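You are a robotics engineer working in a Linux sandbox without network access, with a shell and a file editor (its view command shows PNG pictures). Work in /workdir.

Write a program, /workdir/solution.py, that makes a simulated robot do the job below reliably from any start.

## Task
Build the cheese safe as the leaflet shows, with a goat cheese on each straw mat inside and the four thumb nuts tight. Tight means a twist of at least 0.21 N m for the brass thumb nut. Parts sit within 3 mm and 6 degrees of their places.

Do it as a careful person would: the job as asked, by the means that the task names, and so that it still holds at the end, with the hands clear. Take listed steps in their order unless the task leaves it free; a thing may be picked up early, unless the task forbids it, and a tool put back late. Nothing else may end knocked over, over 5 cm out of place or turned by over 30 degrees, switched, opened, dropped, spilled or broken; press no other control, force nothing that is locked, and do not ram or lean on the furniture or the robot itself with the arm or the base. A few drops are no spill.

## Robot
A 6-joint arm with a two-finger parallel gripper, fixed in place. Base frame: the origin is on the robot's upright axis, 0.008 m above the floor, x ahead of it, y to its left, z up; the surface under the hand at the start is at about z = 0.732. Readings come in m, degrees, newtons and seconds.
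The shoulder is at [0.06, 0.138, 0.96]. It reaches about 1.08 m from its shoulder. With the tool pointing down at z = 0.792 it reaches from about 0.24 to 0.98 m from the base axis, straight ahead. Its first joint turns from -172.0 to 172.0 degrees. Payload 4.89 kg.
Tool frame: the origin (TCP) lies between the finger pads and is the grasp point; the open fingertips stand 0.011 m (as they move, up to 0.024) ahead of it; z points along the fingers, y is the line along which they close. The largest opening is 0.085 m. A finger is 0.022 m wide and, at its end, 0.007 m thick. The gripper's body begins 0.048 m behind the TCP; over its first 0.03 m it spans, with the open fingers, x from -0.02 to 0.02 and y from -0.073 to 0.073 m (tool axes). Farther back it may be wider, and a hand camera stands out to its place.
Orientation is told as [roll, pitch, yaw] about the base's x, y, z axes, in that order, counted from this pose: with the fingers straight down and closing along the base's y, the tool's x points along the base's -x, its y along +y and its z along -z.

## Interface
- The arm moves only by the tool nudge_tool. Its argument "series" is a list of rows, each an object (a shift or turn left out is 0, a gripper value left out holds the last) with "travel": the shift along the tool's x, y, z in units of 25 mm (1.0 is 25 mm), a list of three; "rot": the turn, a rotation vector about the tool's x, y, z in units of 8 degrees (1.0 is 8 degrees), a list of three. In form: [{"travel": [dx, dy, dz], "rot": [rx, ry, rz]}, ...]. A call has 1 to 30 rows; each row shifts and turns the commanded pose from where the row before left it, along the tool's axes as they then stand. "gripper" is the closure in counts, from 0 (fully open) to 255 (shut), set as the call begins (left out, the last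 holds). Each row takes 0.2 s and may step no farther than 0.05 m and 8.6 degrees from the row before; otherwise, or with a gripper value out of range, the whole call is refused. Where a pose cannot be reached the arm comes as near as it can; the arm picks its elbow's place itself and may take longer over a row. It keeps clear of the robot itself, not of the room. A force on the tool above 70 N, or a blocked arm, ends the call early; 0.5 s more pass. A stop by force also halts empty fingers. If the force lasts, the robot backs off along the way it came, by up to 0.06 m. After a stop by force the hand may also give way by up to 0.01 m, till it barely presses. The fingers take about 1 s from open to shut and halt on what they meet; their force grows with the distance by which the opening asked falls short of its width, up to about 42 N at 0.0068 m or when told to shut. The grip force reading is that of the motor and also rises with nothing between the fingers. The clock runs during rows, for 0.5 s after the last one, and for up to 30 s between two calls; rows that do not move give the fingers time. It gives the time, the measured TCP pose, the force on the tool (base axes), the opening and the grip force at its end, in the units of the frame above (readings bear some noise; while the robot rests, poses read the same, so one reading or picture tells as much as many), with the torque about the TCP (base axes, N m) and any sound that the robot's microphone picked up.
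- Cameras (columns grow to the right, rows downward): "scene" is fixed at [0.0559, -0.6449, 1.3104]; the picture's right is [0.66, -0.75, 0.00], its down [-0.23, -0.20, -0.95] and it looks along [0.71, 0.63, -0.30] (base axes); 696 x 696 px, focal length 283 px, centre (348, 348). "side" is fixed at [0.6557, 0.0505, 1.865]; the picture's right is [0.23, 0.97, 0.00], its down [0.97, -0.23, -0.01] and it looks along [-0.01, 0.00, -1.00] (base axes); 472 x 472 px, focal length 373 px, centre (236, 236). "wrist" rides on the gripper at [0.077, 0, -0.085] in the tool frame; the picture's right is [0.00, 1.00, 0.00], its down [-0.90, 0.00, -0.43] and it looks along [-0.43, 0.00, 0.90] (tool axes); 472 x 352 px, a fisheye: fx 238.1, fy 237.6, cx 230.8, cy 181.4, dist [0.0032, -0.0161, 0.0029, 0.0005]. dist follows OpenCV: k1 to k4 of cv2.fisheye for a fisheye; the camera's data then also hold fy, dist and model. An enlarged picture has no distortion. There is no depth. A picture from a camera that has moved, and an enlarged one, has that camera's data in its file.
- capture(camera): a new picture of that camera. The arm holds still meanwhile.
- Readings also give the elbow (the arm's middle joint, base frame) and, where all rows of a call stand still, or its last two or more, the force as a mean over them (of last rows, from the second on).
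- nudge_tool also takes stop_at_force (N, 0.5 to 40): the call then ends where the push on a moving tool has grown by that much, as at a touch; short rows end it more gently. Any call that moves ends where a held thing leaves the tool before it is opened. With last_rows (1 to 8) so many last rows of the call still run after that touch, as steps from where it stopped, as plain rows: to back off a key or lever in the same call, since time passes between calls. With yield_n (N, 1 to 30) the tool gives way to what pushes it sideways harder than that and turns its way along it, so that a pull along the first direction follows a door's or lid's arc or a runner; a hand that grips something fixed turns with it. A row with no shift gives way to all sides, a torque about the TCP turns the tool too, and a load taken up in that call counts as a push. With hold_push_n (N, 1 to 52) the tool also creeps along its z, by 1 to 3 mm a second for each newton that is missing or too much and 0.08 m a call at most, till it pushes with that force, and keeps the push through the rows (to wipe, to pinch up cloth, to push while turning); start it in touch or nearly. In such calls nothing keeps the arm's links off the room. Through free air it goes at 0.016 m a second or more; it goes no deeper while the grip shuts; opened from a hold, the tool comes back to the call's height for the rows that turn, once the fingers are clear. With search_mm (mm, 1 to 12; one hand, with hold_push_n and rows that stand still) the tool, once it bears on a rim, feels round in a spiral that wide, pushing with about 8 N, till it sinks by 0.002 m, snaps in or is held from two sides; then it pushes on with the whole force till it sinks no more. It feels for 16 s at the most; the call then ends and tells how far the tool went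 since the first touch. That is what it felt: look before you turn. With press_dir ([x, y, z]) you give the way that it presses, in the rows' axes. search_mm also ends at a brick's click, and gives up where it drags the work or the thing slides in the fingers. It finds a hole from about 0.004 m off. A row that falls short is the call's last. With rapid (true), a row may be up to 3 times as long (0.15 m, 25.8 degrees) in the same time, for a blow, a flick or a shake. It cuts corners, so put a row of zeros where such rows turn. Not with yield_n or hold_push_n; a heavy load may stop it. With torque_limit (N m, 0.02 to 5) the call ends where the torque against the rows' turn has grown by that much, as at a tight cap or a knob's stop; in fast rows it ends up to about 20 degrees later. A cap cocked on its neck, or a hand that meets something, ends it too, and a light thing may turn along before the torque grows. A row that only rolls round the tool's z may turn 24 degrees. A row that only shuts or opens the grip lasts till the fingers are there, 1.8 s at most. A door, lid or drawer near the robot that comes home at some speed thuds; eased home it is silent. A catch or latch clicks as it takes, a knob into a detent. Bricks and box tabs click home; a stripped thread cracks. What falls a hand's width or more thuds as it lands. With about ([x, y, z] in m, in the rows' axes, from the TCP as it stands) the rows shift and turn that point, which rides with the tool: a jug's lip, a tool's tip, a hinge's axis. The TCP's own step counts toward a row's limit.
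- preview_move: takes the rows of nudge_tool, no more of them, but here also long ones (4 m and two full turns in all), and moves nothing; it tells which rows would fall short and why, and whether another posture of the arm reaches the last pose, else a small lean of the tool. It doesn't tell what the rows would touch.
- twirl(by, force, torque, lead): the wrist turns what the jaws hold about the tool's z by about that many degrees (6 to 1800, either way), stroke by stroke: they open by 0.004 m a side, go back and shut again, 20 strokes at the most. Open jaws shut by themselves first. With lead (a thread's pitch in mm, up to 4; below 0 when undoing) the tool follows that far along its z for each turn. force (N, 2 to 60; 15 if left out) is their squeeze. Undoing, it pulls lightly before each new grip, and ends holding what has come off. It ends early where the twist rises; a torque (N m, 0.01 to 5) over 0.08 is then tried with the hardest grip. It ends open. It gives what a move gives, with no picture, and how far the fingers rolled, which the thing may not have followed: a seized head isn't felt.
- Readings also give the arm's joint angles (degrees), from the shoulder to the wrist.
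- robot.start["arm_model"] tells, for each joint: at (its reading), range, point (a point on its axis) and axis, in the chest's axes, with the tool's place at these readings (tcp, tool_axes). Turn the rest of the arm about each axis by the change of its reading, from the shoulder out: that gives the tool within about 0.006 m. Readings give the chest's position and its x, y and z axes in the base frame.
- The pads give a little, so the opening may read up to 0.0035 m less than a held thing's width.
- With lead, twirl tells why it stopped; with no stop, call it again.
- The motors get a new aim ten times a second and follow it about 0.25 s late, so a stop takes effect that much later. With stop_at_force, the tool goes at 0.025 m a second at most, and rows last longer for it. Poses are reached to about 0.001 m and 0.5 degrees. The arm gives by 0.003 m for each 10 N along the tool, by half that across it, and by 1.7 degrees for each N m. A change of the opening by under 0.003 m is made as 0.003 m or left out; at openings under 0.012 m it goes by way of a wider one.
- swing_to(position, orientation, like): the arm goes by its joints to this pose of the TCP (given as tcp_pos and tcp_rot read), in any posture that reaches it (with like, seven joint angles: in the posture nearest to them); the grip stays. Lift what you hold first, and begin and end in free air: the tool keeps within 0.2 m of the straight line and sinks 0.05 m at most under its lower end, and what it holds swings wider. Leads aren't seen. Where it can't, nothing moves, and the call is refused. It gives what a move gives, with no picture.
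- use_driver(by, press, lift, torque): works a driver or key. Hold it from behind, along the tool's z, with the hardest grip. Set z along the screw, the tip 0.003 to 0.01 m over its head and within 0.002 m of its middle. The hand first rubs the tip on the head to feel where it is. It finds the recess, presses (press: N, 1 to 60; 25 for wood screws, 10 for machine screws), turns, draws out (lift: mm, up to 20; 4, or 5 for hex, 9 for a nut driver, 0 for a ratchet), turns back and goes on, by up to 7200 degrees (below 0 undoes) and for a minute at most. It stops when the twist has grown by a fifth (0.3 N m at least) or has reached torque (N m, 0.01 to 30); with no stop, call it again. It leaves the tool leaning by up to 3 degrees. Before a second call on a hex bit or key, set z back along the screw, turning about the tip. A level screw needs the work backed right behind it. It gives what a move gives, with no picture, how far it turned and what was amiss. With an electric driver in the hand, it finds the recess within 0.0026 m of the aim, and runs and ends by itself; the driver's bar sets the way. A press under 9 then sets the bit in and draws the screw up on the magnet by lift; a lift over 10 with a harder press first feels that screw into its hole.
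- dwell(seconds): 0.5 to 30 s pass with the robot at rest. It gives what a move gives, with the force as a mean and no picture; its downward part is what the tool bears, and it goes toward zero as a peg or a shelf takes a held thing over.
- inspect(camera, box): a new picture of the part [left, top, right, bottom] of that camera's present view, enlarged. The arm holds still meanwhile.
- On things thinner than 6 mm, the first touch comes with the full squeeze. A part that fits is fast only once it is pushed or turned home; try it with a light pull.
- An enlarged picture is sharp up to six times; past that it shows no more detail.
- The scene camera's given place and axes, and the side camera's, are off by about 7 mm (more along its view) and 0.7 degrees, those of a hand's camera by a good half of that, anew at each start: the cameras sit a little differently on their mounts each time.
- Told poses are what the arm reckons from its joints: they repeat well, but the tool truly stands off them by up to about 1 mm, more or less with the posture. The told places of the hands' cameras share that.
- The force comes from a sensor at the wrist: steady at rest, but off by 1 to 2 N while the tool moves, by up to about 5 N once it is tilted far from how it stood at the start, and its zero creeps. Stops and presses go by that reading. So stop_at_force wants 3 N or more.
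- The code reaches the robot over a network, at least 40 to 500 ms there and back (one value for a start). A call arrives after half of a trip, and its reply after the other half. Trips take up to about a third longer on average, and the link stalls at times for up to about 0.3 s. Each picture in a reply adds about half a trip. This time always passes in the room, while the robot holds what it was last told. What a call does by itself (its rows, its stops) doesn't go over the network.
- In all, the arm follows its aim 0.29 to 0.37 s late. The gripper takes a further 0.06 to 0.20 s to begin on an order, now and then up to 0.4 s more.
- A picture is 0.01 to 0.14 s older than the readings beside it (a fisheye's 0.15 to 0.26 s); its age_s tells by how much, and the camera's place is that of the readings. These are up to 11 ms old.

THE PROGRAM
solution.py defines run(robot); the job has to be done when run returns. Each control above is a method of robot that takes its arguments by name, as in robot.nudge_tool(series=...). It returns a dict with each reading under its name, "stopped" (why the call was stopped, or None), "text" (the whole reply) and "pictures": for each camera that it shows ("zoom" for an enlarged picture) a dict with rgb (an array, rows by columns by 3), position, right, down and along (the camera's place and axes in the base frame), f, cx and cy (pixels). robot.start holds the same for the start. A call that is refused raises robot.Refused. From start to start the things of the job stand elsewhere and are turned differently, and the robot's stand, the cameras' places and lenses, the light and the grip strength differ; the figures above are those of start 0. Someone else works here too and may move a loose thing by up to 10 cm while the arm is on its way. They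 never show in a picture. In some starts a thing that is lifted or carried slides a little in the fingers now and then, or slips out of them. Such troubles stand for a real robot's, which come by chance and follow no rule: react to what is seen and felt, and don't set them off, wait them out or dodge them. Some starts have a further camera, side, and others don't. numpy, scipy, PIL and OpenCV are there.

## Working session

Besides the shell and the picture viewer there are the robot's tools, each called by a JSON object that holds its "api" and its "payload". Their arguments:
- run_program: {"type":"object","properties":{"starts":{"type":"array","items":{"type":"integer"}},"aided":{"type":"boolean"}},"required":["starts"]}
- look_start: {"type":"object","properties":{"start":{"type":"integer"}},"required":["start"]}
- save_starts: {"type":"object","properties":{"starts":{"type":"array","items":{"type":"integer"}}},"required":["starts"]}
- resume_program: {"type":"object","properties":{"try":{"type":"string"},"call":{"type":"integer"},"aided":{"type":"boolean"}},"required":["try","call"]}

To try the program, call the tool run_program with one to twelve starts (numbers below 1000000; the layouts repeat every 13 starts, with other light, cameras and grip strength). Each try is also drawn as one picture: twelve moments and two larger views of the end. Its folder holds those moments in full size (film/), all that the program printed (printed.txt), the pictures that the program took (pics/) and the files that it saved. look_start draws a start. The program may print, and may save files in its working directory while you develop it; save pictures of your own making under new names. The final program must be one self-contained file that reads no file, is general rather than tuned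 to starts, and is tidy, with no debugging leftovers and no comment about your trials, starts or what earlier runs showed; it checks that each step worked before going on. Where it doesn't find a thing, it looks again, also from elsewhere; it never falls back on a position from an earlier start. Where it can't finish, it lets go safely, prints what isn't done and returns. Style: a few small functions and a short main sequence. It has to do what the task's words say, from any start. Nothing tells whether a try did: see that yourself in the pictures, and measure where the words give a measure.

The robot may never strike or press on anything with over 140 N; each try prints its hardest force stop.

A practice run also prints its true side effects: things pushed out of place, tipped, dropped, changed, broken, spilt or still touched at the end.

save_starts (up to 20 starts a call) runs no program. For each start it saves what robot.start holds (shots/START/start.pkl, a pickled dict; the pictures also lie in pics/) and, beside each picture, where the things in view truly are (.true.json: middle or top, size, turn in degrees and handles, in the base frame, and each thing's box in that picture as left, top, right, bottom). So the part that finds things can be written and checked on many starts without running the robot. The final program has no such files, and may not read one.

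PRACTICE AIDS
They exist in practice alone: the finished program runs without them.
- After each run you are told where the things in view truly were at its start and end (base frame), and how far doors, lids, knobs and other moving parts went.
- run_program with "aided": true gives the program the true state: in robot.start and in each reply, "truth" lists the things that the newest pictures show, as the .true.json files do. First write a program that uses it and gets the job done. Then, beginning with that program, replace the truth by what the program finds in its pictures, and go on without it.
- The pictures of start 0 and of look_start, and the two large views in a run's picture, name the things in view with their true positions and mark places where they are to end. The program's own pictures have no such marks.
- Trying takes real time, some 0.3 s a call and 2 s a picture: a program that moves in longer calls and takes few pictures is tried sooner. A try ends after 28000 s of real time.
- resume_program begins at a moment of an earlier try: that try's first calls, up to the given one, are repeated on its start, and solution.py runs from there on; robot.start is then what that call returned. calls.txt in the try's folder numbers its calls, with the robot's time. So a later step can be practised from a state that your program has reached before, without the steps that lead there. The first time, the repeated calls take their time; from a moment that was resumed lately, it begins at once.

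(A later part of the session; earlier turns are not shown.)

```bash
cd /workdir && cat src/c_camera.py src/d_spot.py
```

```text
# ---------------------------------------------------------------- the camera

class View:
    """One enlarged picture, with the hand as it stood."""

    def __init__(self, picture, mount, tool, opening):
        self.rgb = picture["rgb"].astype(np.float32)
        self.focal = picture["f"]
        self.centre = np.array([picture["cx"], picture["cy"]]) - 0.5
        self.told = camera_frame(picture)
        self.pose = self.told @ mount
        self.tool, self.opening = tool, opening
        self.clear = np.pad(np.ones(np.array(self.rgb.shape[:2]) - 8, np.uint8), 4)

    def project(self, points):
        local = (points - self.pose[:3, 3]) @ self.pose[:3, :3]
        return self.focal * local[..., :2] / np.maximum(local[..., 2:], 1e-3) + self.centre

    def cover(self, corners):
        """Leaves out what a box hides."""
        hull = cv2.convexHull(self.project(corners).clip(-2e4, 2e4).astype(np.int32))
        cv2.polylines(cv2.fillConvexPoly(self.clear, hull, 0), [hull], True, 0, 16)

    def shows(self, points):
        """Which points lie in the picture and not behind the hand."""
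        pixels = self.project(points).clip(0, np.array(self.clear.shape[::-1]) - 1).astype(int)
        seen = self.clear[pixels[..., 1], pixels[..., 0]] > 0
        eye, local = apply(inv(self.tool), self.pose[:3, 3]), apply(inv(self.tool), points)
        tip, pad = fingertip(self.opening) + 0.001, self.opening / 2 + 0.001
        for x, inner, outer, end in ((0.011, pad, pad + 0.012, tip), (0.0, pad, pad + 0.012, tip),
                                     (-0.011, pad - 0.002, pad + 0.012, tip),
                                     (0.018, pad, 0.075, tip - 0.036), (0.03, 0.0, 0.075, -0.046)):
            share = (eye[0] - x) / np.maximum(eye[0] - local[..., 0], 1e-6)
            _, y, z = np.moveaxis(eye + share[..., None] * (local - eye), -1, 0)
            seen &= ~((share < 1) & (abs(y) >= inner) & (abs(y) < outer) & (z < end))
        return seen

    def sample(self, pixels):
        return cv2.remap(self.rgb, pixels.astype(np.float32), None, cv2.INTER_LINEAR,
                         borderMode=cv2.BORDER_REPLICATE)

    def edges_near(self, points, tangents, reach):
        """Seeks an edge across each tangent: gives its pixel, its normal and its strength."""
        pixels = self.project(points)
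        along = unit(self.project(points + 1e-4 * tangents) - pixels)
        normal = np.c_[-along[:, 1], along[:, 0]]
        steps = np.arange(-reach - 1, reach + 1.01, 0.5)
        lanes = pixels[:, None] + steps[:, None] * normal[:, None]
        profile = np.mean([self.sample(lanes + k * along[:, None]) for k in (-1.5, 0, 1.5)], 0)
        slope = 2 * norm(ndimage.gaussian_filter1d(profile, 1.6, 1, 1, mode="nearest"), axis=2)
        before, at, after = slope[:, :-2], slope[:, 1:-1], slope[:, 2:]
        peaks = at * ((at >= before) & (at > after))
        best = np.argmax(np.sqrt(peaks) * np.exp(-0.5 * (steps[1:-1] / reach) ** 2), axis=1)
        pick = np.arange(len(best)), best
        fine = 0.25 * (before - after)[pick] / np.minimum((before - 2 * at + after)[pick], -1e-6)
        offset = steps[best + 1] + np.clip(fine, -0.25, 0.25)
        return pixels + offset[:, None] * normal, normal, peaks[pick]


def camera_frame(picture):
    pose = frame(*picture["position"])
    axes = np.c_[picture["right"], picture["down"], picture["along"]]
    pose[:3, :3] = Rotation.from_matrix(axes).as_matrix()
    return pose


class Camera:
    """The wrist camera, with the error of its mount and the length of a kit millimetre."""

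    def __init__(self, arm):
        self.arm = arm
        self.lens = arm.robot.start["pictures"]["wrist"]
        self.on_tool = inv(arm.pose) @ camera_frame(self.lens)
        self.mount = np.eye(4)
        self.mm = 0.001

    def snap(self, point, radius):
        """An enlarged picture of a ball of space."""
        x, y, z = apply(inv(self.arm.pose @ self.on_tool @ self.mount), point)
        lens = self.lens
        middle = lens["f"] * np.arctan2(np.hypot(x, y), z) * unit(np.array([x, y]))
        size = np.array(lens["rgb"].shape[1::-1])
        middle = np.clip(middle + [lens["cx"], lens["cy"]], 0, size)
        half = max(35.0, lens["f"] * np.arctan(radius / norm([x, y, z])))
        box = np.clip([middle - half, middle + half], 0, size).astype(int).ravel().tolist()
        picture = self.arm.robot.inspect(camera="wrist", box=box)["pictures"]["zoom"]
        return View(picture, self.mount, self.arm.pose, self.arm.opening)

    def stance(self, point, distance, roll=0.0, ahead=5.0, aside=0.0, axis=-UP):
        """A tool pose that shows a point so many degrees ahead of and beside the tool's axis."""
        ray = unit(np.array([-np.tan(np.radians(ahead)), np.tan(np.radians(aside)), 1.0]))
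        back = self.on_tool[:3, 3] + distance * ray
        return within_reach(tool_pose(point, axis, roll) @ frame(*-back), np.asarray(point))

    def fit(self, views, outline, pose, spread, reach=4.0, axes=None):
        """Fits an outline to the views. Gives its pose and the share of it that lies on edges.

        spread tells how far off the pose may be along (mm) and about (degrees) the given
        axes, or its own.
        Seven more values free the kit's size (percent) and the camera's mount, which are kept.
        reach (mm) is how far from the outline edges are sought at first.
        """
        units = np.r_[[1e-3] * 3, [np.pi / 180] * 3, 0.01, [1e-3] * 3, [np.pi / 180] * 3]
        scale = np.diag(units)[:, :len(spread)] * spread
        values = np.zeros(len(spread))
        axes = pose if axes is None else axes
        local = inv(axes) @ pose

        def state(v):
            x = scale @ v
            return (axes @ twist(x[:3], x[3:6]) @ local, self.mm * (1 + x[6]),
                    self.mount @ twist(x[7:10], x[10:]))

        for share in (1.0, 0.7, 0.5, 0.3, 0.15, 0.0, 0.0):
            states = [state(values + d) for d in np.r_[1e-3 * np.eye(len(values)), [0 * values]]]
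            found = [edge_errors(view, outline, states, share * reach / 1000) for view in views]
            errors, slopes, strength, widths = (np.concatenate(part) for part in zip(*found))
            change = np.zeros(len(values))
            for _ in range(6):
                left = errors + slopes @ change
                weight = np.clip(strength / 12 - 0.2, 0, 1) / (widths ** 2 / 9 + left ** 2)
                weighted = slopes.T * weight
                change = -np.linalg.solve(weighted @ slopes + np.eye(len(values)),
                                          weighted @ errors + values)
            values += change
        pose, self.mm, self.mount = state(values)
        on_edge = (abs(left) < 0.6 * widths) & (strength > 3.5)
        return pose, on_edge.sum() / max(len(on_edge), 20 * len(views))

    def best_fit(self, views, outline, guesses, *options, enough=0.82):
        """Fits from one guess after another until the fit is good. Gives the best."""
        best = None, -1.0
        for guess in guesses:
            best = max(best, self.fit(views, outline, guess, *options), key=lambda fit: fit[1])
            if best[1] > enough:
                break
        return best


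def edge_errors(view, outline, states, reach):
    """How many pixels the outline is off the edges in the last state, and how that changes
    toward each other state; also the edges' strengths and the width that was searched."""
    pose, mm, mount = states[-1]
    view.pose = view.told @ mount
    edges = outline(apply(inv(pose), view.pose[:3, 3]) / mm)
    points = apply(pose, edges[:, :3] * mm)
    width = max(2.0, max(reach, 0.0005) * view.focal / gap(view.pose, pose))
    found, normal, strength = view.edges_near(points, edges[:, 3:] @ pose[:3, :3].T, width)
    errors = []
    for pose, mm, mount in states:
        view.pose = view.told @ mount
        errors.append(((view.project(apply(pose, edges[:, :3] * mm)) - found) * normal).sum(1))
    seen = view.shows(points)
    errors = np.array(errors)[:, seen]
    return errors[-1], (errors[:-1] - errors[-1]).T * 1e3, strength[seen], np.full(seen.sum(), width)


# ---------------------------------------------------------------- finding things in a picture

def slopes_from_above(view, points, tint):
    """Which way a view grows lighter in a tint, at each point of a level grid."""
    shade = view.sample(view.project(points)) @ np.float32(tint)
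    slope = np.dstack([ndimage.gaussian_filter(shade, 1.0, order) for order in ((0, 1), (1, 0))])
    return slope / (norm(slope, axis=2, keepdims=True) + 4) * view.shows(points)[..., None]


def stamp(edges, yaw):
    """The slopes that an outline (in pixels) makes when it is turned by so many degrees."""
    turn = frame(yaw=yaw)
    half = int(norm(edges[:, :2], axis=1).max()) + 2
    columns, rows, _ = np.rint(apply(turn, edges[:, :3]) + half).astype(int).T
    image = np.zeros((2 * half + 1, 2 * half + 1, 2), np.float32)
    np.add.at(image, (rows, columns), apply(turn, np.cross(UP, edges[:, 3:]))[:, :2] / len(edges))
    return image


def weakest_side(slopes, edges, pose):
    """How well the slopes agree with the worst of the four sides of an outline, up to 1."""
    columns, rows, _ = apply(pose, edges[:, :3]).T
    found = [ndimage.map_coordinates(slopes[..., k], [rows, columns], order=1) for k in (0, 1)]
    agreement = (pose[:2, :3] @ np.cross(UP, edges[:, 3:]).T * found).sum(0)
    weights = np.maximum(0, np.c_[edges[:, 3:5], -edges[:, 3:5]])
    return (agreement @ weights / weights.sum(0)).min()


def likenesses(view, kind, centre, radius, mm):
    """Level poses round a centre at which a view looks like the top of a kind of part."""
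    pixel = 1.0 + kind.size[1] // 50
    edges = kind.outline(1e3 * UP) / ([pixel] * 3 + [1] * 3)
    steps = np.arange(-radius, radius, pixel * mm)
    points = centre + np.dstack(np.meshgrid(steps, steps, [0.0]))
    slopes = slopes_from_above(view, points + np.median(edges[:, 2]) * pixel * mm * UP, kind.tint)
    yaws = np.arange(0, kind.symmetry, 260 * pixel / kind.size[0]) if kind.symmetry > 30 else [0]
    score, best = np.zeros((2, len(steps), len(steps)), np.float32)
    for yaw in yaws:
        fits = sum(cv2.filter2D(slopes[..., k], -1, stamp(edges, yaw)[..., k],
                                borderType=cv2.BORDER_CONSTANT) for k in (0, 1))
        best[fits > score] = yaw
        score = np.maximum(score, fits)
    for row, column in np.argwhere((score == ndimage.maximum_filter(score, 21)) & (score > 0.45)):
        yaw = best[row, column]
        likeness = weakest_side(slopes, edges, frame(column, row, yaw=yaw))
        if likeness > 0.45:
            yield frame(*points[row, column], yaw=yaw), likeness


# ---------------------------------------------------------------- finding a part that has fallen

FACE_DOWN = Rotation.create_group("O")


def grain(view, blur):
    """The way that edges run near each pixel, as a complex number of twice their angle."""
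    down, right = (ndimage.gaussian_filter(view.rgb, (1, 1, 0), order)
                   for order in ((1, 0, 0), (0, 1, 0)))
    ways = ((down - 1j * right) ** 2).sum(2)
    ways = ndimage.gaussian_filter(ways / (abs(ways) + 40), blur)
    return ways / (abs(ways) + 0.4 / (1 + blur / 2)) * view.clear


def agreement(view, ways, outline, poses, mm):
    """How well an outline follows a view's grain in each of many poses that are turned alike."""
    edges = outline(apply(inv(poses[0]), view.pose[:3, 3]) / mm)
    edges = edges[np.linspace(0, len(edges) - 1, 36).astype(int)] * mm
    starts, ends = (view.project(points @ poses[:, :3, :3].swapaxes(1, 2) + poses[:, None, :3, 3])
                    for points in (edges[:, :3], edges[:, :3] + edges[:, 3:]))
    pixels = np.rint(starts).clip(0, np.array(ways.shape[::-1]) - 1).astype(int)
    return (ways[pixels[..., 1], pixels[..., 0]] * (unit(ends - starts) @ [1, -1j]) ** 2).real.mean(1)


def resting_poses(kind, centre, mm, chance, count=300):
    """Random poses, all turned alike, in which a part might rest round a point of the table."""
    turn = Rotation.random(random_state=chance)
    if chance.random() < 0.5:
        turn = Rotation.from_euler("z", chance.uniform(0, 7)) * FACE_DOWN[chance.integers(24)]
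    pose, size = twist(centre, turn.as_rotvec()), np.array(kind.size) * mm
    if pose[2, 2] < 0 and not kind.flip:
        pose = pose @ frame(roll=180)
    pose = raised(pose @ frame(z=size[2] / 2), abs(pose[2, :3]) @ size / 2.2)
    poses = np.tile(pose, (count, 1, 1))
    poses[1:, :2, 3] += chance.normal(0, 0.09, (count - 1, 2))
    poses[:, 2, 3] += chance.choice([0, 0, SLAB, SLAB + ROOF_TOP], count) * mm
    poses[:, 2, 3] += chance.exponential(size.max() / 8, count)
    return poses


def jostled(kind, pose, reach, mm, chance, count=60):
    """The pose, and random ones in which the part's edges lie about so far from there."""
    size = np.array(kind.size) * mm
    levers = np.sqrt(size @ size - size ** 2) / 2.5
    shifts, turns = chance.normal(0, reach, (2, count, 3)) * np.linspace([0], [1], count)
    steps = np.tile(np.eye(4), (count, 1, 1))
    steps[:, :3, 3], steps[:, :3, :3] = shifts, Rotation.from_rotvec(turns / levers).as_matrix()
    return pose @ frame(z=-size[2] / 2) @ steps @ frame(z=size[2] / 2)


def fallen_parts(views, kind, centre, known, mm):
    """The likeliest places of a part that lies anyhow round a centre and is not a known one.

    Many random poses climb toward the views' edges, which are blurred less and less."""
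    chance = np.random.default_rng(0)
    pixel = norm(views[0].pose[:3, 3] - centre) / views[0].focal

    def best_of(poses):
        scores = np.mean([agreement(view, ways, kind.outline, poses, mm)
                          for view, ways in zip(views, grains)], axis=0)
        middles = poses[:, :3, 3] - kind.size[2] * mm / 2 * poses[:, :3, 2]
        for part in known:
            scores[part.distance(middles, mm) < 0.004] = 0
        return scores.max(), poses[scores.argmax()]

    batches = (resting_poses(kind, centre, mm, chance) for _ in range(1500))
    for keep, share in zip(np.geomspace(300, 20, 20), np.geomspace(1.0, 0.12, 20)):
        reach = share * 0.0006 * np.sqrt(max(kind.size))
        grains = [grain(view, reach / pixel) for view in views]
        best = sorted(map(best_of, batches), key=lambda found: -found[0])[:int(keep)]
        batches = [jostled(kind, pose, 1.3 * reach, mm, chance) for _, pose in best]
    parts = []
    for part in (Part(kind, pose, astray=True) for score, pose in best if score > 0.3):
        if all(norm(part.middle(mm) - other.middle(mm)) > 0.02 for other in parts):
            parts.append(part)
    LOG('  fallen', kind.name, ['%.2f' % score for score, _ in best[::4]], [_f(p.pose) for p in parts[:3]])
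    return parts[:3]
```

```bash
cd /workdir && cat src/e_bench.py
```

```text
# ---------------------------------------------------------------- what stands where

WORK_AREA = np.array([0.65, 0.15, 0.755])
SURVEY = (0.1, -0.3), (-0.15, -0.3), (-0.15, 0.0), (0.1, 0.0), (0.1, 0.3), (-0.15, 0.3)
ALL_ROUND = ((0, 0, 0, 0), (90, 18, 0, 0), (90, -18, 0, 0), (0, 0, 0.2, 0.5), (0, 0, 0.65, 0),
             (0, 0, 0.2, -0.5), (-90, -18, 0, 0), (-90, 18, 0, 0))

# How far off a pose may be before a fit, as Camera.fit takes it.
UNCALIBRATED = 8, 8, 15, 0.1, 0.1, 3, 5, 4, 4, 4, 0.5, 0.5, 0.5
SHIFTED = 4, 4, 0.01, 0.001, 0.001, 0.3
LEVEL = 4, 4, 1, 0.1, 0.1, 4
ANYHOW = 4, 4, 4, 4, 4, 4
IN_HAND = 0.15, 0.7, 3, 0.7, 4, 1


def same_spot(a, b, mm):
    return a.kind is b.kind and norm((a.middle(mm) - b.middle(mm))[:2]) < 0.02


def level_motion(before, after):
    """The level shift and turn that take the places of some poses to those of others."""
    a, b = (np.array([complex(*pose[:2, 3]) for pose in poses]) for poses in (before, after))
    yaw = np.angle(np.vdot(a - a.mean(), b - b.mean()), deg=True)
    return frame(b.mean().real, b.mean().imag, yaw=yaw) @ frame(-a.mean().real, -a.mean().imag)


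class Bench:
    """Looks at the table and keeps track of the base and of the loose and the fitted parts."""

    def __init__(self, arm):
        self.arm, self.camera = arm, Camera(arm)
        self.base = frame(*WORK_AREA)
        self.laid_out = []  # the parts as they were first seen
        self.loose = []
        self.done = []      # the seats that are filled
        self.held = None    # a Part, with its pose in the tool's frame
        self.failed_grips = []

    @property
    def mm(self):
        return self.camera.mm

    def on_base(self, x, y, z, yaw=0.0):
        return self.base @ frame(*np.array([x, y, z]) * self.mm, yaw=yaw)

    def table(self):
        return self.on_base(0, 0, -SLAB)[2, 3]

    def radius(self, kind):
        """How much of the room a close picture of a part should take in."""
        return 0.6 * max(kind.size[:2] if kind is ROD else kind.size) * self.mm + 0.015

    def on_the_work(self, part):
        """Whether a loose part lies on the base or leans over it."""
        points = np.r_[part.corners(self.mm), [part.middle(self.mm)]]
        over = abs(apply(inv(self.base), points))[:, :2] < np.array(BASE.size[:2]) * self.mm / 2
        return part.astray and over.all(1).any()

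    def fitted(self):
        return [Part(seat.kind, self.on_base(*seat.place)) for seat in self.done]

    def obstacles(self):
        parts, slot_top = self.loose + self.fitted(), SLOT.size[2] - RACK_FLOOR - PANEL_HEIGHT
        return (parts + [Part(BASE, self.base)]
                + [Part(ROD, self.on_base(*rod, ROD_TOP)) for rod in RODS]
                + [Part(HANDLE, raised(part.pose, HANDLE.size[2] * self.mm))
                   for part in self.fitted() if part.kind is ROOF]
                + [Part(SLOT, raised(part.pose, slot_top * self.mm))
                   for part in self.laid_out if part.kind in PANELS])

    def free_height(self, poses=(FINGERS_DOWN,)):
        """The height from which the hand and its load pass over everything, turned as in poses."""
        balls = hand_balls(self.arm.opening)
        if self.held:
            load = self.held.corners(self.mm)
            balls = np.r_[balls, np.c_[load, 0.1 * norm(load[:, :2], axis=1)]]
        hang = max((balls[:, 3] - balls[:, :3] @ pose[2, :3]).max() for pose in poses)
        return max(thing.top(self.mm) for thing in self.obstacles()) + 0.022 + hang

    def travel(self, goal):
        self.arm.travel(goal, self.free_height(way_between(self.arm.pose, goal, 12)))

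    def headroom(self, point):
        """How near the camera may come to a point from above."""
        return self.free_height() - self.camera.on_tool[2, 3] - point[2]

    def hover(self, point, distance):
        """Brings the camera as nearly above a point as the arm allows."""
        distance = max(distance, self.headroom(point))
        now = np.clip(posture(self.arm.pose)[1], -150, 150)
        stances = {roll: self.camera.stance(point, distance, roll, ahead=0)
                   for roll in (now, 0, -90, 90, -150, 150)}
        self.travel(stances[min(stances, key=lambda r: lean_of(stances[r]) + abs(r - now) / 100)])

    def views_round(self, point, distance, radius):
        """Pictures of a ball of space from three sides and from above."""
        distance, views = max(distance, self.headroom(point) + 0.03), []
        out = unit((point - SHOULDER) * [1, 1, 0]) * (1 if norm(point[:2]) > 0.58 else -1)
        for lean_out, lean_left in ((0.0, 0.4), (0.4, 0.0), (0.0, -0.4), (-0.1, 0.0)):
            axis = unit(lean_out * out + lean_left * np.cross(UP, out) - UP)
            self.travel(self.camera.stance(point, distance / -axis[2], axis=axis))
            views.append(self.camera.snap(point, radius))
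        return views

    def spot(self, view, kind, centre, radius):
        """The parts of a kind that a view shows with their tops at about the centre's height."""
        for guess, likeness in likenesses(view, kind, centre, radius, self.mm):
            pose, quality = self.camera.fit([view], kind.outline, guess, LEVEL)
            LOG('   spot', kind.name, _f(pose), '%.2f %.2f' % (likeness, quality))
            if quality > 0.66 and likeness * quality > 0.48:
                yield Part(kind, pose)

    def scan(self, point, radius, kinds):
        """Takes a picture and brings the list of the upright parts round a point up to date."""
        view = self.camera.snap(point, radius)
        others = self.fitted() + [part for part in self.loose if part.astray]
        for kind in kinds:
            top = self.table() + (kind.floor + kind.size[2]) * self.mm
            found = [part for part in self.spot(view, kind, np.r_[point[:2], top], 1.2 * radius)
                     if not any(same_spot(part, other, self.mm) for other in others)]
            self.loose = found + [
                part for part in self.loose if part.kind is not kind or part.astray or
                (norm(part.pose[:2, 3] - point[:2]) > 0.2 * radius
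                 and not any(same_spot(part, other, self.mm) for other in found))]

    def survey(self, kinds, spread=1.0):
        for ahead, left in SURVEY:
            point = self.base[:3, 3] + [spread * ahead, spread * left, 0.0]
            self.travel(self.camera.stance(point, 0.42, ahead=10))
            self.scan(point, 0.22, kinds)

    def examine(self, part):
        """Measures a part that lies anyhow, from all round. Tells whether it is really there."""
        kind, middle = part.kind, part.middle(self.mm)
        views = self.views_round(middle, 0.2 + self.radius(kind), self.radius(kind))
        for view, thing in product(views, self.obstacles()):
            if thing.top(self.mm) > part.top(self.mm) + 0.04:
                view.cover(thing.corners(self.mm))
        guesses = [part.pose] + [
            frame(*middle, pitch=tilt, yaw=yaw) @ frame(z=kind.size[2] * self.mm / 2)
            for tilt in (0, 20, 45, 90, 180) for yaw in range(0, 360 if tilt % 180 else 1, 30)
            if kind.symmetry == ROUND]
        pose, _ = self.camera.best_fit(views, kind.outline, guesses, ANYHOW, enough=1.0)
        part.pose, quality = self.camera.fit(views, kind.outline, pose, ANYHOW, 2)
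        LOG(' examine', kind.name, _f(part.pose), '%.2f' % quality, TRUE(kind, part.pose))
        return quality > 0.5

    def search(self, kind, point):
        """Looks round a point for parts of a kind that lie anyhow, and lists them as loose."""
        centre = np.r_[point[:2], self.table()]
        views = self.views_round(centre + 0.04 * UP, 0.42, 0.2)
        known = [part for part in self.loose + self.fitted() if part.kind is kind]
        for part in fallen_parts(views, kind, centre, known, self.mm):
            part.pose, quality = self.camera.fit(views, kind.outline, part.pose, ANYHOW)
            LOG('  candidate', _f(part.pose), '%.2f' % quality)
            self.loose.append(part)
            if (quality < 0.58 or not self.examine(part)
                    or any(same_spot(part, other, self.mm) for other in known)):
                self.loose.remove(part)
            else:
                known.append(part)

    def find(self, kind):
        """A loose part of a kind, freshly seen. Looks ever more widely if none is known."""
        looks = [partial(self.survey, [kind])]
        looks += [partial(self.search, kind, self.base[:2, 3] + [ahead, spread * left])
                  for spread in (1, 1.8) for ahead, left in SURVEY if left or spread == 1]
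        for _ in range(len(looks) + 8):
            known = [part for part in self.loose if part.kind is kind]
            if known:
                part = min(known, key=lambda part: (not part.astray, norm(part.pose[:3, 3])))
                if part := self.see_again(part):
                    return part
            elif looks:
                looks.pop(0)()
        raise Lost(f"no loose {kind.name} is to be seen")

    def see_again(self, part):
        """The part, if it is still where it was last seen."""
        kind, point = part.kind, part.pose[:3, 3]
        if not part.astray:
            self.hover(point, 0.215 + 0.6 * kind.size[0] * self.mm)
            self.scan(point, 0.12 + 0.3 * kind.size[0] * self.mm, {kind, POST})
            return next((seen for seen in self.loose if same_spot(seen, part, self.mm)), None)
        if self.examine(part):
            return part
        self.loose.remove(part)
        return self.search(kind, point)

    def find_base(self):
        """Finds roughly where the bare base is."""
        for ahead, left in ((0.0, 0.0),) + SURVEY:
            point = self.base[:3, 3] + [ahead, left, 0.0]
            self.travel(self.camera.stance(point, 0.5, ahead=12))
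            view = self.camera.snap(point, 0.4)
            guesses = [guess for size in (0.9, 0.95, 1.0, 1.05, 1.1)
                       for guess in likenesses(view, BASE, point, 0.45, size * self.mm)]
            pose, likeness = max(guesses, key=lambda guess: guess[1], default=(None, 0.0))
            if likeness > 0.6:
                return pose
        raise Lost("the base is not to be seen")

    def measure_base(self):
        """Views the base from all round, for its pose, the kit's size and the camera's mount."""
        for _ in range(3):
            self.base = base = self.find_base()
            middle, views = base[:3, 3], []
            out = unit((middle - SHOULDER) * [1, 1, 0])
            for roll, aside, lean_out, lean_left in ALL_ROUND:
                axis = unit(lean_out * out + lean_left * np.cross(UP, out) - UP)
                self.travel(self.camera.stance(middle, 0.29 / -axis[2], roll, 8, aside, axis))
                views.append(self.camera.snap(middle + 0.03 * UP, 0.14))
            for reach in (16, 4):
                base, quality = self.camera.fit(views, base_outline, base, UNCALIBRATED, reach)
            LOG('base', _f(base), quality, self.camera.mm, _f(self.camera.mount))
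            if quality > 0.84:
                self.base = base
                return
            self.camera.mount, self.camera.mm = np.eye(4), 0.001
        raise Lost("the base could not be measured")

    def sight(self, kind, guess):
        """Measures a part that should be at a pose, from straight above."""
        radius = 0.6 * kind.size[0] * self.mm + 0.015
        self.hover(guess[:3, 3], 0.1 + 1.5 * radius)
        reach = min(2.5, kind.size[0] / 6)
        shifts = sorted(product(0.0015 * reach * np.arange(-2, 3), repeat=2), key=norm)
        pose, quality = self.camera.best_fit(
            [self.camera.snap(guess[:3, 3], radius)], kind.outline,
            [guess @ frame(*shift) for shift in shifts], ANYHOW if kind is ROOF else LEVEL, reach)
        LOG(' sight', kind.name, _f(inv(guess) @ pose), '%.2f' % quality, TRUE(kind, pose))
        return pose, quality

    def track_base(self, corners):
        """Brings the base's pose up to date by the tips of some of its rods."""
        for _ in range(3):
            tips = [self.on_base(*RODS[k], ROD_TOP) for k in corners]
            seen, qualities = zip(*[self.sight(ROD, tip) for tip in tips])
            if min(qualities) > 0.66:
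                self.base = level_motion(tips, seen) @ self.base
                LOG(' track', _f(self.base))
                return
            self.seek_base()
        raise Trouble("the rods are not to be seen")

    def seek_base(self):
        """Finds the base anew, with whatever is built on it, in case it has been moved."""
        centre = self.on_base(0, 0, -SLAB)[:3, 3]
        views = self.views_round(centre, 0.45, 0.22)
        guesses = [self.base]
        for part in fallen_parts(views, BASE, centre, [], self.mm):
            moved = inv(self.base) @ part.pose
            guesses.append(self.base @ frame(*moved[:2, 3], yaw=(yaw_of(moved) + 90) % 180 - 90))
        self.base, quality = self.camera.best_fit(views, BASE.outline, guesses, (4, 4, 0.01, 0.001, 0.001, 4), 6)
        LOG(' seek base', _f(self.base), quality)

    def measure_held(self, spread=IN_HAND):
        """Measures how the held part sits in the fingers, in which it may have slid or swung.
        Tells whether it was seen there."""
        kind, tool, corners = self.held.kind, self.arm.pose, self.held.corners(self.mm)
        ends = corners[[np.argmax(corners @ [1, side, side]) for side in (1, -1)]]
        views = [self.camera.snap(point, 0.045)
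                 for point in apply(tool, 0.7 * ends + 0.3 * corners.mean(0))]
        plumb = tool @ frame(pitch=np.degrees(np.arctan2(-tool[2, 0], -tool[2, 2])))
        slips = sorted(product((0, -5, 5), (0, 4, -4, 9, 14, 20), (0, -4, 4, -9, 9)),
                       key=lambda slip: abs(np.array(slip)) @ [5, 1, 1])
        expected = inv(plumb) @ tool @ self.held.pose
        guesses = [plumb @ frame(x / 1000, 0, z / 1000, pitch=pitch) @ expected
                   for x, z, pitch in slips]
        pose, quality = self.camera.best_fit(views, kind.outline, guesses, spread, 3, plumb)
        LOG(' in hand', _f(inv(tool) @ pose @ inv(self.held.pose)), '%.2f' % quality)
        if quality > 0.6:
            self.held.pose = inv(tool) @ pose
        return quality > 0.6
```

```bash
cd /workdir && cat src/f_work.py
```

```text
# ---------------------------------------------------------------- choosing a grip

ROOM = 0.014    # how much wider than a part the jaws open


@dataclass
class Grip:
    tool: np.ndarray        # where the tool takes the part
    in_hand: np.ndarray     # the part's pose in the tool's frame
    width: float
    cost: float
    by_bar: bool = False    # one finger goes into a panel's window


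def twins(kind, pose):
    """The poses that a part can be turned to about its z without a change."""
    return [pose @ frame(yaw=turn) for turn in range(0, 360, kind.symmetry)]


def holds(kind, mm, max_lean):
    """The tool's poses in the frame of a part that it grips by the top, each with its lean."""
    for lean in range(-max_lean, max_lean + 1, 5):
        for yaw in range(0, 360, 90 if kind is POST else kind.symmetry):
            yield (frame(yaw=yaw) @ FINGERS_DOWN
                   @ frame(kind.pinch[0] * mm, 0, -kind.pinch[1] * mm, pitch=lean)
                   @ frame(z=0.011 - fingertip(kind.width * mm))), abs(lean)


def upright_grips(part, mm, max_lean):
    """Grips for a part as it is laid out. A panel can rock a little in its slot."""
    foot = frame(z=-part.kind.size[2] * mm)
    for hold, lean in holds(part.kind, mm, max_lean):
        for rock in (0, -1.5, 1.5, -3, 3) if part.kind in PANELS else (0,):
            yield Grip(part.pose @ foot @ frame(roll=rock) @ inv(foot) @ hold, inv(hold),
                       part.kind.width * mm, lean + 4 * abs(rock))


def fallen_grips(part, mm, max_lean):
    """Grips for a part that lies anyhow: from either end, and less deep near the ground."""
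    kind, pose = part.kind, part.pose
    if kind.symmetry == ROUND:
        pose = pose @ frame(yaw=np.degrees(np.arctan2(pose[2, 1], pose[2, 0])))
    ends = [pose]
    if kind.flip and (max_lean or kind is not NUT):
        ends.append(pose @ frame(z=kind.flip[0] * mm, roll=180, yaw=kind.flip[1]))
    for end in ends:
        for (hold, lean), short in product(holds(kind, mm, max_lean), (0, 4, 7)):
            tool = end @ hold @ frame(z=-short / 1000)
            yield Grip(tool, inv(tool) @ (pose if kind is NUT else end), kind.width * mm,
                       lean / 2 + lean_of(tool) / 2 + 3 * short)
        for yaw, x in product((0, 180), (0, -25, 25) if kind in PANELS and max_lean > 45 else ()):
            for roll in (0, 180):
                hold = (frame(x * mm, 0, -BAR / 2 * mm, roll=90, yaw=yaw)
                        @ frame(z=-fingertip(BAR * mm), yaw=roll))
                yield Grip(end @ hold, inv(hold), BAR * mm, 60 + abs(x) / 2, by_bar=True)


def awkwardness(bench, things, tool, lift, opening):
    """A cost that grows as the hand comes near to things or to the end of its roll, and as the
    wrist sinks behind the parts, where nothing was measured."""
    if tool[2, 2] > 0.05 or not (reachable(tool) and reachable(backed(tool, lift))):
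        return np.inf
    hand, joints = hand_balls(opening), wrist_axes(tool[:3, 3], tool[:3, 2])[1]
    centres, radii = np.r_[apply(tool, hand[:, :3]), joints], np.r_[hand[:, 3], [0.065] * 3]
    gaps = [thing.distance(centres, bench.mm) for thing in things]
    gaps = (np.r_[gaps, [centres[:, 2] - bench.table()]] - radii).min(1)
    crowding = (30 * np.exp(-np.maximum(gaps, -0.02) / 0.006) + 300 * (gaps < 0.0005)).sum()
    behind = (joints - bench.base[:3, 3]) @ [1, 0, -1] - 0.05
    return crowding + 2000 * max(0.0, *behind) + (posture(tool)[1] / 100) ** 2


def choose_grip(bench, part, grips, goals, lift):
    """The handiest of some grips and goals (poses with costs) for a part, after their cost."""
    things = [thing for thing in bench.obstacles() if thing is not part]
    best = np.inf, None, None
    for grip in sorted(grips, key=lambda grip: grip.cost):
        if grip.cost >= best[0]:
            break
        taking = grip.cost + awkwardness(bench, things, grip.tool, 0.03, grip.width + ROOM)
        taking += 60 * sum(gap(tool, grip.tool) < 0.01 and norm(turn_between(tool, grip.tool)) < 12
                           for tool in bench.failed_grips)
        for goal, cost in goals:
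            if taking + cost < min(best[0], 1000):
                tool = goal @ inv(grip.in_hand)
                cost += taking + awkwardness(bench, things, tool, lift, grip.width + ROOM)
                best = min(best, (cost, grip, goal), key=lambda choice: choice[0])
    return best


def free_places(bench, part, tilt):
    """Poses (with costs) for a part on the bare table, where parts were laid out."""
    size, places = np.array(part.kind.size) * bench.mm, []
    things = [thing for thing in bench.obstacles() if thing is not part]
    body = np.array(list(product(np.linspace(-0.5, 0.5, 5), repeat=3))) * size - size[2] / 2 * UP
    for home, yaw in product(bench.laid_out, range(0, 360, 30)):
        middle = *home.pose[:2, 3], bench.table() + size[0 if tilt else 2] / 2
        pose = frame(*middle, pitch=tilt, yaw=yaw) @ frame(z=size[2] / 2)
        room = min(thing.distance(apply(pose, body), bench.mm).min() for thing in things)
        if room > 0.01:
            toward_edge = abs(pose[0, 3] - bench.base[0, 3])
            places.append((pose, 1 / room + 100 * toward_edge + 30 * level_gap(pose, part.pose)))
    return sorted(places, key=lambda place: place[1])[:72]


def plan_grip(bench, part, seat):
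    """A grip for a part, and where to put it down for a new grip if it cannot go to its seat."""
    kind, mm = part.kind, bench.mm
    grips = partial(fallen_grips if part.astray else upright_grips, part, mm)
    seated = [(pose, 0.0) for pose in twins(kind, bench.on_base(*seat.place))]
    max_lean = {NUT: 0, POST: 30}.get(kind, 45)
    cost, grip, _ = choose_grip(bench, part, grips(max_lean), seated, kind.entry * mm + 0.02)
    best = cost + 1000 * (kind is ROOF and bench.on_the_work(part)), grip, None
    for tilt, detour in ((0, 120), (90, 250))[:1 + (kind.symmetry == ROUND)]:
        if best[0] > detour:
            cost, grip, goal = choose_grip(bench, part, grips(50), free_places(bench, part, tilt), 0.03)
            best = min(best, (cost + detour, grip, goal), key=lambda choice: choice[0])
    if best[1] is None:
        raise Trouble(f"the {kind.name} cannot be reached")
    LOG(' plan', '%.0f' % best[0], _f(best[1].tool), _f(best[1].in_hand), best[2] is not None and _f(best[2]))
    return best[1:]


# ---------------------------------------------------------------- taking and putting down

def look_again(bench, part, from_above):
    """Measures an upright part just before the grip. If it looks wrong, it counts as astray."""
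    kind, camera = part.kind, bench.camera
    views = [from_above, camera.snap(part.pose[:3, 3], 0.6 * kind.size[0] * bench.mm + 0.015)]
    pose, quality = camera.fit(views, kind.outline, part.pose, ANYHOW if kind in PANELS else LEVEL)
    pose, still = camera.fit(views[1:], kind.outline, pose, SHIFTED, 2)
    LOG(' take', kind.name, _f(pose), _f(inv(part.pose) @ pose), '%.2f %.2f' % (quality, still), TRUE(kind, pose))
    if still < 0.78:
        part.astray = still > 0.4
        raise Trouble(f"the {kind.name} is not as it seemed")
    return frame(*pose[:3, 3], yaw=yaw_of(pose)) if lean_of(pose) < 5 else pose


def take(bench, part, grip):
    arm, kind, tool = bench.arm, part.kind, grip.tool
    from_above = bench.camera.snap(part.pose[:3, 3], 0.6 * kind.size[0] * bench.mm + 0.015)
    arm.jaws(grip.width + ROOM)
    bench.travel(within_reach(backed(tool, 0.04)))
    if not part.astray:
        tool = look_again(bench, part, from_above) @ inv(part.pose) @ tool
    bench.failed_grips.append(tool)
    arm.move(backed(tool, 0.03))
    free = arm.move(backed(tool, -0.003 * grip.by_bar), step=0.002 if part.astray else 0.005, stop_at_force=6)
    LOG(' down', free, _f(inv(tool) @ arm.pose), arm.force)
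    if not free and gap(arm.pose, tool) > 0.003:
        raise Trouble(f"the fingers met something beside the {kind.name}")
    arm.jaws(grip.width - 0.0025 if kind is CHEESE else 0.0)
    LOG(' shut', arm.opening, '%.4f' % grip.width, arm.squeeze, arm.force)
    if abs(arm.opening - grip.width) > 0.004:
        raise Trouble(f"the fingers missed the {kind.name}")
    bench.failed_grips.pop()
    bench.loose.remove(part)
    bench.held = Part(kind, frame(*(inv(arm.pose) @ tool)[:3, 3] * [1, 0, 1]) @ grip.in_hand)


def carry(bench, pose):
    """Lifts the held part gently and brings it to a pose."""
    bench.arm.move(raised(bench.arm.pose, 0.025), step=0.008)
    bench.travel(within_reach(pose @ inv(bench.held.pose)))


def let_go(bench):
    arm = bench.arm
    arm.jaws(min(arm.opening + 0.012, MAX_OPENING))
    bench.held = None
    arm.move(within_reach(backed(arm.pose, 0.04)), step=0.01)


def put_down(bench, goal):
    """Stands the held part on the table."""
    arm = bench.arm
    carry(bench, raised(goal, 0.035))
    bench.measure_held(ANYHOW)
    arm.move(raised(goal, 0.015) @ inv(bench.held.pose))
    arm.lower(0.022, 0.001, 3.5)
    LOG('  put', WHERE(bench, goal))
    bench.loose.append(Part(bench.held.kind, goal, astray=True))
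    let_go(bench)


# ---------------------------------------------------------------- seating parts

NUT_TORQUES = 0.3, 0.3, 0.3, 0.29, 0.27, 0.26, 0.25, 0.25, 0.24, 0.24    # N m; a weak grip slips


def sight_seat(bench, seat):
    """Measures where a part has to go: a panel goes by the grooves as its posts really stand."""
    bench.track_base(seat.corners)
    goal, grooves = bench.on_base(*seat.place), []
    if seat.kind not in PANELS:
        return goal
    for corner in reversed(seat.corners):
        post, _ = bench.sight(POST, bench.on_base(*POST_SEATS[corner].place))
        both = apply(post, np.eye(3)[:2] * 10 * bench.mm)
        grooves.append(min(apply(inv(goal), both), key=norm))
    (x, y, _), (dx, dy, _) = np.mean(grooves, 0), grooves[0] - grooves[1]
    LOG('  grooves %.2f %.2f %.2f span %.2f' % (x * 1e3, y * 1e3, np.degrees(dy / dx), dx / bench.mm))
    return goal @ frame(x, y, yaw=np.degrees(dy / dx))


def height_over(bench, goal):
    """How far the held part's foot is above where it would be at a pose."""
    foot = [0, 0, -bench.held.kind.size[2] * bench.mm]
    return (apply(bench.arm.pose @ bench.held.pose, foot) - apply(goal, foot))[2]


def line_up(bench, goal, *heights):
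    """Brings the held part's foot over its place, with a correction at each of some heights."""
    foot = bench.held.corners(bench.mm)[1::2].mean(0)
    for height in heights:
        bench.arm.edge_toward(raised(goal, height) @ inv(bench.held.pose), foot)


def feel_for_way(arm):
    down = (-UP @ arm.pose[:3, :3]).tolist()
    arm.note(arm.robot.nudge_tool(series=[{}], hold_push_n=8, search_mm=3, press_dir=down))


def thread_on(bench, goal, height):
    """Lowers the held part over its rods to a height. Where it catches, it feels for the way."""
    for slack in (0.0012, 0.002, 0.003, 0.003, 0.003):
        bench.arm.lower(height_over(bench, goal) - height + 0.006, 0.002, 8)
        LOG('  lower', WHERE(bench, goal))
        if height_over(bench, goal) < height + slack:
            return
        feel_for_way(bench.arm)
        LOG('  search', WHERE(bench, goal))
    raise Trouble(f"the {bench.held.kind.name} does not go over its rod")


def seat_post(bench, goal):
    """Tips the post's foot inward to pass the brass angle, then outward against it."""
    arm = bench.arm
    thread_on(bench, goal, 0.018)
    top, grip = (inv(goal) @ arm.pose @ bench.held.pose)[:3, 3], inv(bench.held.pose)
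    for yaw, tip in ((0, 0.75), (1.5, 0.9), (-1.5, 0.9), (0, 1.3), (3, 1.1), (-3, 1.1), (0, 0.4)):
        arm.move(goal @ frame(*top, roll=tip, pitch=-tip, yaw=yaw) @ grip)
        LOG('  in', WHERE(bench, goal))
        arm.lower(height_over(bench, goal) + 0.004, 0.001, 9)
        LOG('  lower', WHERE(bench, goal))
        if height_over(bench, goal) < 0.003:
            standing = raised(arm.pose @ bench.held.pose, 0.001)
            arm.move(standing @ frame(roll=-2 * tip, pitch=2 * tip) @ grip)
            LOG('  out', WHERE(bench, goal))
            return
    raise Trouble("the post does not pass its brass angle")


def seat_panel(bench, goal):
    """Tries the panel lightly on the grooves, a little beside each time, and slides it down."""
    arm, entry = bench.arm, POST_HEIGHT * bench.mm
    for attempt in range(1, 21):
        arm.lower(0.014, 0.0005, 3.5)
        LOG('  probe', attempt, WHERE(bench, goal))
        if height_over(bench, goal) < entry - 0.006:
            arm.lower(height_over(bench, goal) + 0.008, 0.002, 9)
            LOG('  lower', WHERE(bench, goal))
            if height_over(bench, goal) < 0.008:
                return
        arm.move(raised(arm.pose, entry + 0.01 - height_over(bench, goal)), step=0.005)
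        bench.measure_held()
        beside = apply(frame(yaw=137.5 * attempt), [0.0003 * np.sqrt(attempt), 0, 0])
        line_up(bench, goal @ frame(*beside), entry + 0.008, entry + 0.005)
    raise Trouble(f"the {bench.held.kind.name} does not go into its grooves")


def seat_part(bench, goal, spread):
    """Carries the held part to its seat and lowers it until it rests there."""
    arm, kind, entry = bench.arm, bench.held.kind, bench.held.kind.entry * bench.mm
    goal = min(twins(kind, goal), key=lambda pose: awkwardness(
        bench, bench.obstacles(), pose @ inv(bench.held.pose), entry, arm.opening + 0.01))
    carry(bench, raised(goal, entry + 0.022))
    if not bench.measure_held(spread):
        raise Trouble(f"the {kind.name} is not seen in the hand")
    arm.move(raised(goal, entry + 0.01) @ inv(bench.held.pose))
    line_up(bench, goal, entry + 0.008, entry + 0.005)
    LOG('  line', WHERE(bench, goal))
    if kind is CHEESE:
        arm.lower(0.01, 0.001, 3.5)
        LOG('  lower', WHERE(bench, goal))
    elif kind is POST:
        seat_post(bench, goal)
    elif kind in PANELS:
        seat_panel(bench, goal)
    else:
        thread_on(bench, goal, entry - 0.003 if kind is NUT else 0.0)


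def tighten(bench):
    """Runs the nut down its thread until the wrist feels the torque."""
    arm, (x, y) = bench.arm, bench.arm.pose[:2, 3]
    bench.held = None
    for torque in NUT_TORQUES:
        reply = arm.note(arm.robot.twirl(by=1800, force=15, torque=torque, lead=1.0))
        LOG(' twirl', torque, reply["text"].split('\n')[12:], _f(arm.pose), TRUE(NUT, arm.pose))
        if reply["stopped"]:
            return "torque asked for" in reply["stopped"]
        if lean_of(arm.pose) > 1.5:
            arm.move(tool_pose([x, y, arm.pose[2, 3]], roll=posture(arm.pose)[1]))
    return False


def check_seated(bench, seat):
    """Looks whether a part sits in its place. If not, it counts as loose again."""
    goal = bench.on_base(*seat.place)
    pose, quality = bench.sight(seat.kind, goal)
    beside, above = {CHEESE: (0.0022, 0.005), ROOF: (0.008, 0.0025), NUT: (0.008, 0.002),
                     POST: (0.008, 0.0045)}.get(seat.kind, (0.006, 0.01))
    part = Part(seat.kind, pose, astray=True)
    if (quality < 0.65 or level_gap(pose, goal) > beside
            or part.top(bench.mm) - Part(seat.kind, goal).top(bench.mm) > above):
        bench.done.remove(seat)
        bench.loose.append(part)
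        raise Trouble(f"a {seat.kind.name} does not sit in its place")


def fill(bench, seat):
    """Fits a part in a seat or, if it lies badly for that, puts it down in a better way."""
    kind = seat.kind
    hidden = any(part.kind in (ROOF, NUT) and bench.on_the_work(part) for part in bench.loose)
    goal = bench.on_base(*seat.place) if hidden else sight_seat(bench, seat)
    part = bench.find(kind)
    grip, stopover = plan_grip(bench, part, seat)
    take(bench, part, grip)
    if stopover is not None:
        return put_down(bench, stopover)
    if not (kind is NUT and level_gap(part.pose, goal) < 0.005):
        seat_part(bench, goal, ANYHOW if part.astray else IN_HAND)
    if kind is NUT and not tighten(bench):
        bench.loose.append(Part(NUT, goal, astray=True))
        raise Trouble("a thumb nut did not get tight")
    let_go(bench)
    bench.done.append(seat)
    return check_seated(bench, seat)


def put_aside(bench):
    """Draws the held part out of wherever it is, and stands it on the table."""
    arm, held = bench.arm, bench.held
    arm.move(within_reach(raised(arm.pose, max(0.0, bench.free_height([arm.pose]) - arm.pose[2, 3]))), step=0.005)
    places = free_places(bench, Part(held.kind, arm.pose @ held.pose), 0)
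    goal, _ = min(places, key=lambda place: place[1] + awkwardness(
        bench, bench.obstacles(), place[0] @ inv(held.pose), 0.03, arm.opening + ROOM))
    put_down(bench, goal)


def free_hand(bench, trouble):
    """Empties the hand after a trouble, and looks for what has fallen."""
    try:
        if bench.held and not isinstance(trouble, Dropped):
            put_aside(bench)
    except Trouble as further:
        print(f"Also, {further}.")
    lost, point = bench.held, bench.arm.pose[:3, 3]
    let_go(bench)
    if lost:
        bench.search(lost.kind, point)


def build(bench):
    """Fills the seats in the leaflet's order. After a trouble it looks after the cheeses again."""
    unchecked = []
    for _ in range(len(SEATS) + 25):
        seat = next((seat for seat in SEATS if seat not in bench.done), None)
        if seat is None:
            return
        try:
            while unchecked and seat.kind is not NUT and not any(map(bench.on_the_work, bench.loose)):
                check_seated(bench, unchecked.pop())
            fill(bench, seat)
        except Lost:
            raise
        except Trouble as trouble:
            print(f"Trying again: {trouble}.")
            LOG('TROUBLE', trouble, seat.kind.name, _f(bench.arm.pose))
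            if isinstance(trouble, Dropped):
                unchecked = [seat for seat in bench.done if seat.kind is CHEESE]
            free_hand(bench, trouble)


def run(robot):
    bench = Bench(Arm(robot))
    try:
        bench.measure_base()
        bench.survey({seat.kind for seat in SEATS})
        bench.laid_out = [Part(part.kind, part.pose) for part in bench.loose]
        build(bench)
    except Trouble as trouble:
        print(f"Giving up: {trouble}.")
    missing = [seat.kind.name for seat in SEATS if seat not in bench.done]
    print(f"Not fitted: {', '.join(missing)}." if missing else "The cheese safe is built.")
```

```bash
cd /workdir && cat src/z_dev.py src/x_slip.py; cat rec.sh show.sh ovc.py
```

```text
import pickle as _pk, time as _time, traceback as _tb
_TN={'cheese':'round goat cheese','post':'grooved post','short panel':'short mesh panel','long panel':'long mesh panel','roof':'cheese safe roof','thumb nut':'brass thumb nut','base':'cheese safe base'}
_R=None;_L=None
def LOG(*a):
    print('%d/%.0f'%(_R.n,_R.t),*a,file=_L,flush=True)
def TRUE(kind,pose):
    T=[t for t in (_R.truth or []) if t['name']==_TN.get(kind.name)]
    if not T: return ''
    t=min(T,key=lambda t:norm(pose[:3,3]-t['centre']))
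    return 'TRUE %s yaw %s tilt %s z %s'%(t['centre'],t['yaw'],t['tilt'],t['foot_top_z'])
def WHERE(bench,goal):
    arm=bench.arm;k=bench.held.kind;f=frame(z=-k.size[2]*bench.camera.mm)
    return '%s F%s M%s %s'%(_f(inv(goal@f)@arm.pose@bench.held.pose@f),np.round(arm.force@goal[:3,:3],1),np.round(arm.moment@goal[:3,:3],2),TRUE(k,arm.pose@bench.held.pose))
class _Rec:
    def __init__(s,robot):
        s._r=robot;s.start=robot.start;s.Refused=robot.Refused;s.log=[('start',{},s.strip(robot.start))];s.n=0;s.truth=robot.start.get('truth');s.t=0
    def strip(s,r):
        r=dict(r);r['pictures']={k:{a:b for a,b in v.items() if a!='rgb'} for k,v in r.get('pictures',{}).items()};return r
    def __getattr__(s,name):
        def call(**kw):
            r=getattr(s._r,name)(**kw);s.n+=1
            s.log.append((name,kw,s.strip(r)));s.truth=r.get('truth');s.t=r.get('t',s.t)
            if name=='inspect': cv2.imwrite('z%03d.jpg'%s.n,r['pictures']['zoom']['rgb'][...,::-1],[cv2.IMWRITE_JPEG_QUALITY,96,cv2.IMWRITE_JPEG_SAMPLING_FACTOR,cv2.IMWRITE_JPEG_SAMPLING_FACTOR_444])
            extra=[l for l in r['text'].split('\n') if l.split(':')[0] not in('t','tcp_pos','tcp_rot','force','moment','grip_width','gripper_force','joint angles','elbow','chest position','chest axes') and 'of its own' not in l and 'mean' not in l[:30] and 'joints allow' not in l]
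            if (extra or r['stopped']) and name!='twirl': LOG('      [%s]'%name,'STOP' if r['stopped'] else '',[e.replace("the force on the tool changed by as much as was asked; the commanded pose now lies on the row's line, as far along as the tool got",'force') for e in extra])
            return r
        return call
def _f(p):
    e=Rotation.from_matrix(p[:3,:3]).as_euler('xyz',degrees=True)
    return '(%.2f %.2f %.2f | %.2f %.2f %.2f)'%(*(p[:3,3]*1e3),*e)
_run=run
def run(robot):
    global _R,_L
    _R=_Rec(robot);_L=open('dev.txt','w')
    try: _run(_R)
    except Exception: LOG(_tb.format_exc());raise
    finally: _pk.dump(_R.log,open('log.pkl','wb'))
import sys as _sys
_fit=Camera.fit;_FITS=[]
def _fit2(self,views,outline,pose,spread,reach=4.0,axes=None):
    out=_fit(self,views,outline,pose,spread,reach,axes)
    _R.log.append(('fit',dict(who=_sys._getframe(2 if _sys._getframe(1).f_code.co_name=='best_fit' else 1).f_code.co_name,n=_R.n,views=[(v.n,np.packbits(v.clear),v.tool,v.opening) for v in views],outline=getattr(outline,'__name__',None) or (outline.func.__name__,outline.args),pose=pose,spread=spread,reach=reach,axes=axes,out=out,mm=self.mm,mount=self.mount),{}))
    return out
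Camera.fit=_fit2
_vi=View.__init__
def _vi2(self,*a):
    _vi(self,*a);self.n=_R.n
View.__init__=_vi2
# practice only: lets a part go at a random moment of a carry
_P={'cheese':.5,'post':.4,'short panel':.5,'long panel':.5,'roof':.7,'thumb nut':.5}
_rng=None;_carry=carry;_again=set()
def carry(bench,pose):
    global _rng
    arm=bench.arm;robot=arm.robot
    _rng=_rng or np.random.default_rng(int(robot.start['pictures']['wrist']['rgb'].sum())+_SEED)
    first=len(bench.done) not in _again;_again.add(len(bench.done))
    if not first or _rng.random()>_P[bench.held.kind.name]: return _carry(bench,pose)
    arm.move(raised(arm.pose, 0.025), step=0.008)
    goal=within_reach(pose @ inv(bench.held.pose));h=bench.free_height(way_between(arm.pose, goal, 12))
    way=[arm.pose]+[within_reach(raised(p, max(0.0, h - p[2, 3]))) for p in (arm.pose, goal)]+[goal]
    rows=[row for a, b in zip(way, way[1:]) for row in rows_between(a, b, 0.04) + [{}]]+[{}]
    k=int(_rng.integers(1,min(len(rows)-1,30)))
    arm.note(robot.nudge_tool(series=rows[:k]))
    arm.note(robot.nudge_tool(series=rows[k:k+2],gripper=int(255*(1-(arm.opening+0.008)/MAX_OPENING))))
    LOG('PRACTICE DROP',bench.held.kind.name,k,len(rows))
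    raise Dropped('practice')
_SEED=0
#!/bin/bash
# recovery lines of a run
grep -e TROUBLE -e examine -e candidate -e ' put ' -e 'down False' -e ' plan [0-9][0-9][0-9]' -e 'seek base' -e Error -e DROP runs/$1/dev.txt | sed 's/; the commanded pose is now the measured one//; s/\([0-9]\.[0-9]\)[0-9]\([ )]\)\(.*)\)/\1\2\3/; s/ z \[.*//' | sed -E ':a; s/(\([^)]*[0-9])\.[0-9]+/\1/; ta' | cut -c1-${2:-170}
#!/bin/bash
grep -v -e ' spot ' -e ' grip ' -e 'line [64]' -e ' down ' -e "row [0-9]*: force" runs/$1/dev.txt | sed 's/; the commanded pose is now the measured one//; s/ TRUE.*//' | cut -c1-${2:-220}
# usage: ovc.py crop scale cols run:sel ...   (centre crops)
exec(open('off.py').read());load_src('a_arm','b_shapes','c_camera','d_spot')
from mont import mont
h,k,cols=int(sys.argv[1]),float(sys.argv[2]),int(sys.argv[3]);ims=[]
for a in sys.argv[4:]:
    r,sel=a.split(':');run='runs/'+r;calls,FS=fits(run);sel=sel.split(',')
    for F in FS:
        if F['who'] in sel or str(F['n']) in sel:
            for v in views_of(run,calls,F):
                im=overlay(v,outline_of(F),F['out'][0],F['mm'],k);H,W=im.shape[:2];im=im[max(0,H//2-h):H//2+h,max(0,W//2-h):W//2+h].copy()
                cv2.putText(im,'%s %d %.2f'%(r[4:],v.n,F['out'][1]),(4,16),0,.5,(0,255,255),1);ims.append(im)
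mont(ims[:24],'pics/m.png',cols,1)
```

View /workdir/start0/pics/000_wrist.png

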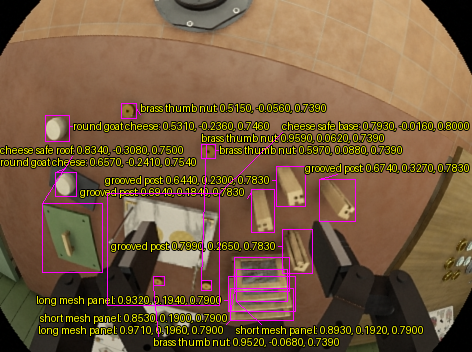

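```bash
cd /workdir && ls runs | tail -30; for r in runs/021*; do echo == $r; ls $r | grep -v '^z' ; done | head -40; nproc; free -g
```

```text
015_start7
015_start8
016_start0
017_start0
017_start1
017_start10
017_start3
017_start4
017_start5
017_start6
017_start8
018_start0
018_start10
018_start3
018_start4
018_start5
018_start8
019_start1
019_start11
019_start12
019_start2
019_start3
019_start6
019_start7
019_start9
020_start7
021_start11
021_start2
021_start7
021_start9
== runs/021_start11
calls.txt
dev.txt
film
film.png
log.pkl
pics
printed.txt
solution.py
== runs/021_start2
calls.txt
dev.txt
film
film.png
log.pkl
pics
printed.txt
solution.py
== runs/021_start7
calls.txt
dev.txt
film
film.png
log.pkl
pics
printed.txt
solution.py
== runs/021_start9
calls.txt
dev.txt
film
film.png
log.pkl
pics
printed.txt
solution.py
2
               total        used        free      shared  buff/cache   available
Mem:               3           0           3           0           0           3
Swap:              0           0           0
```

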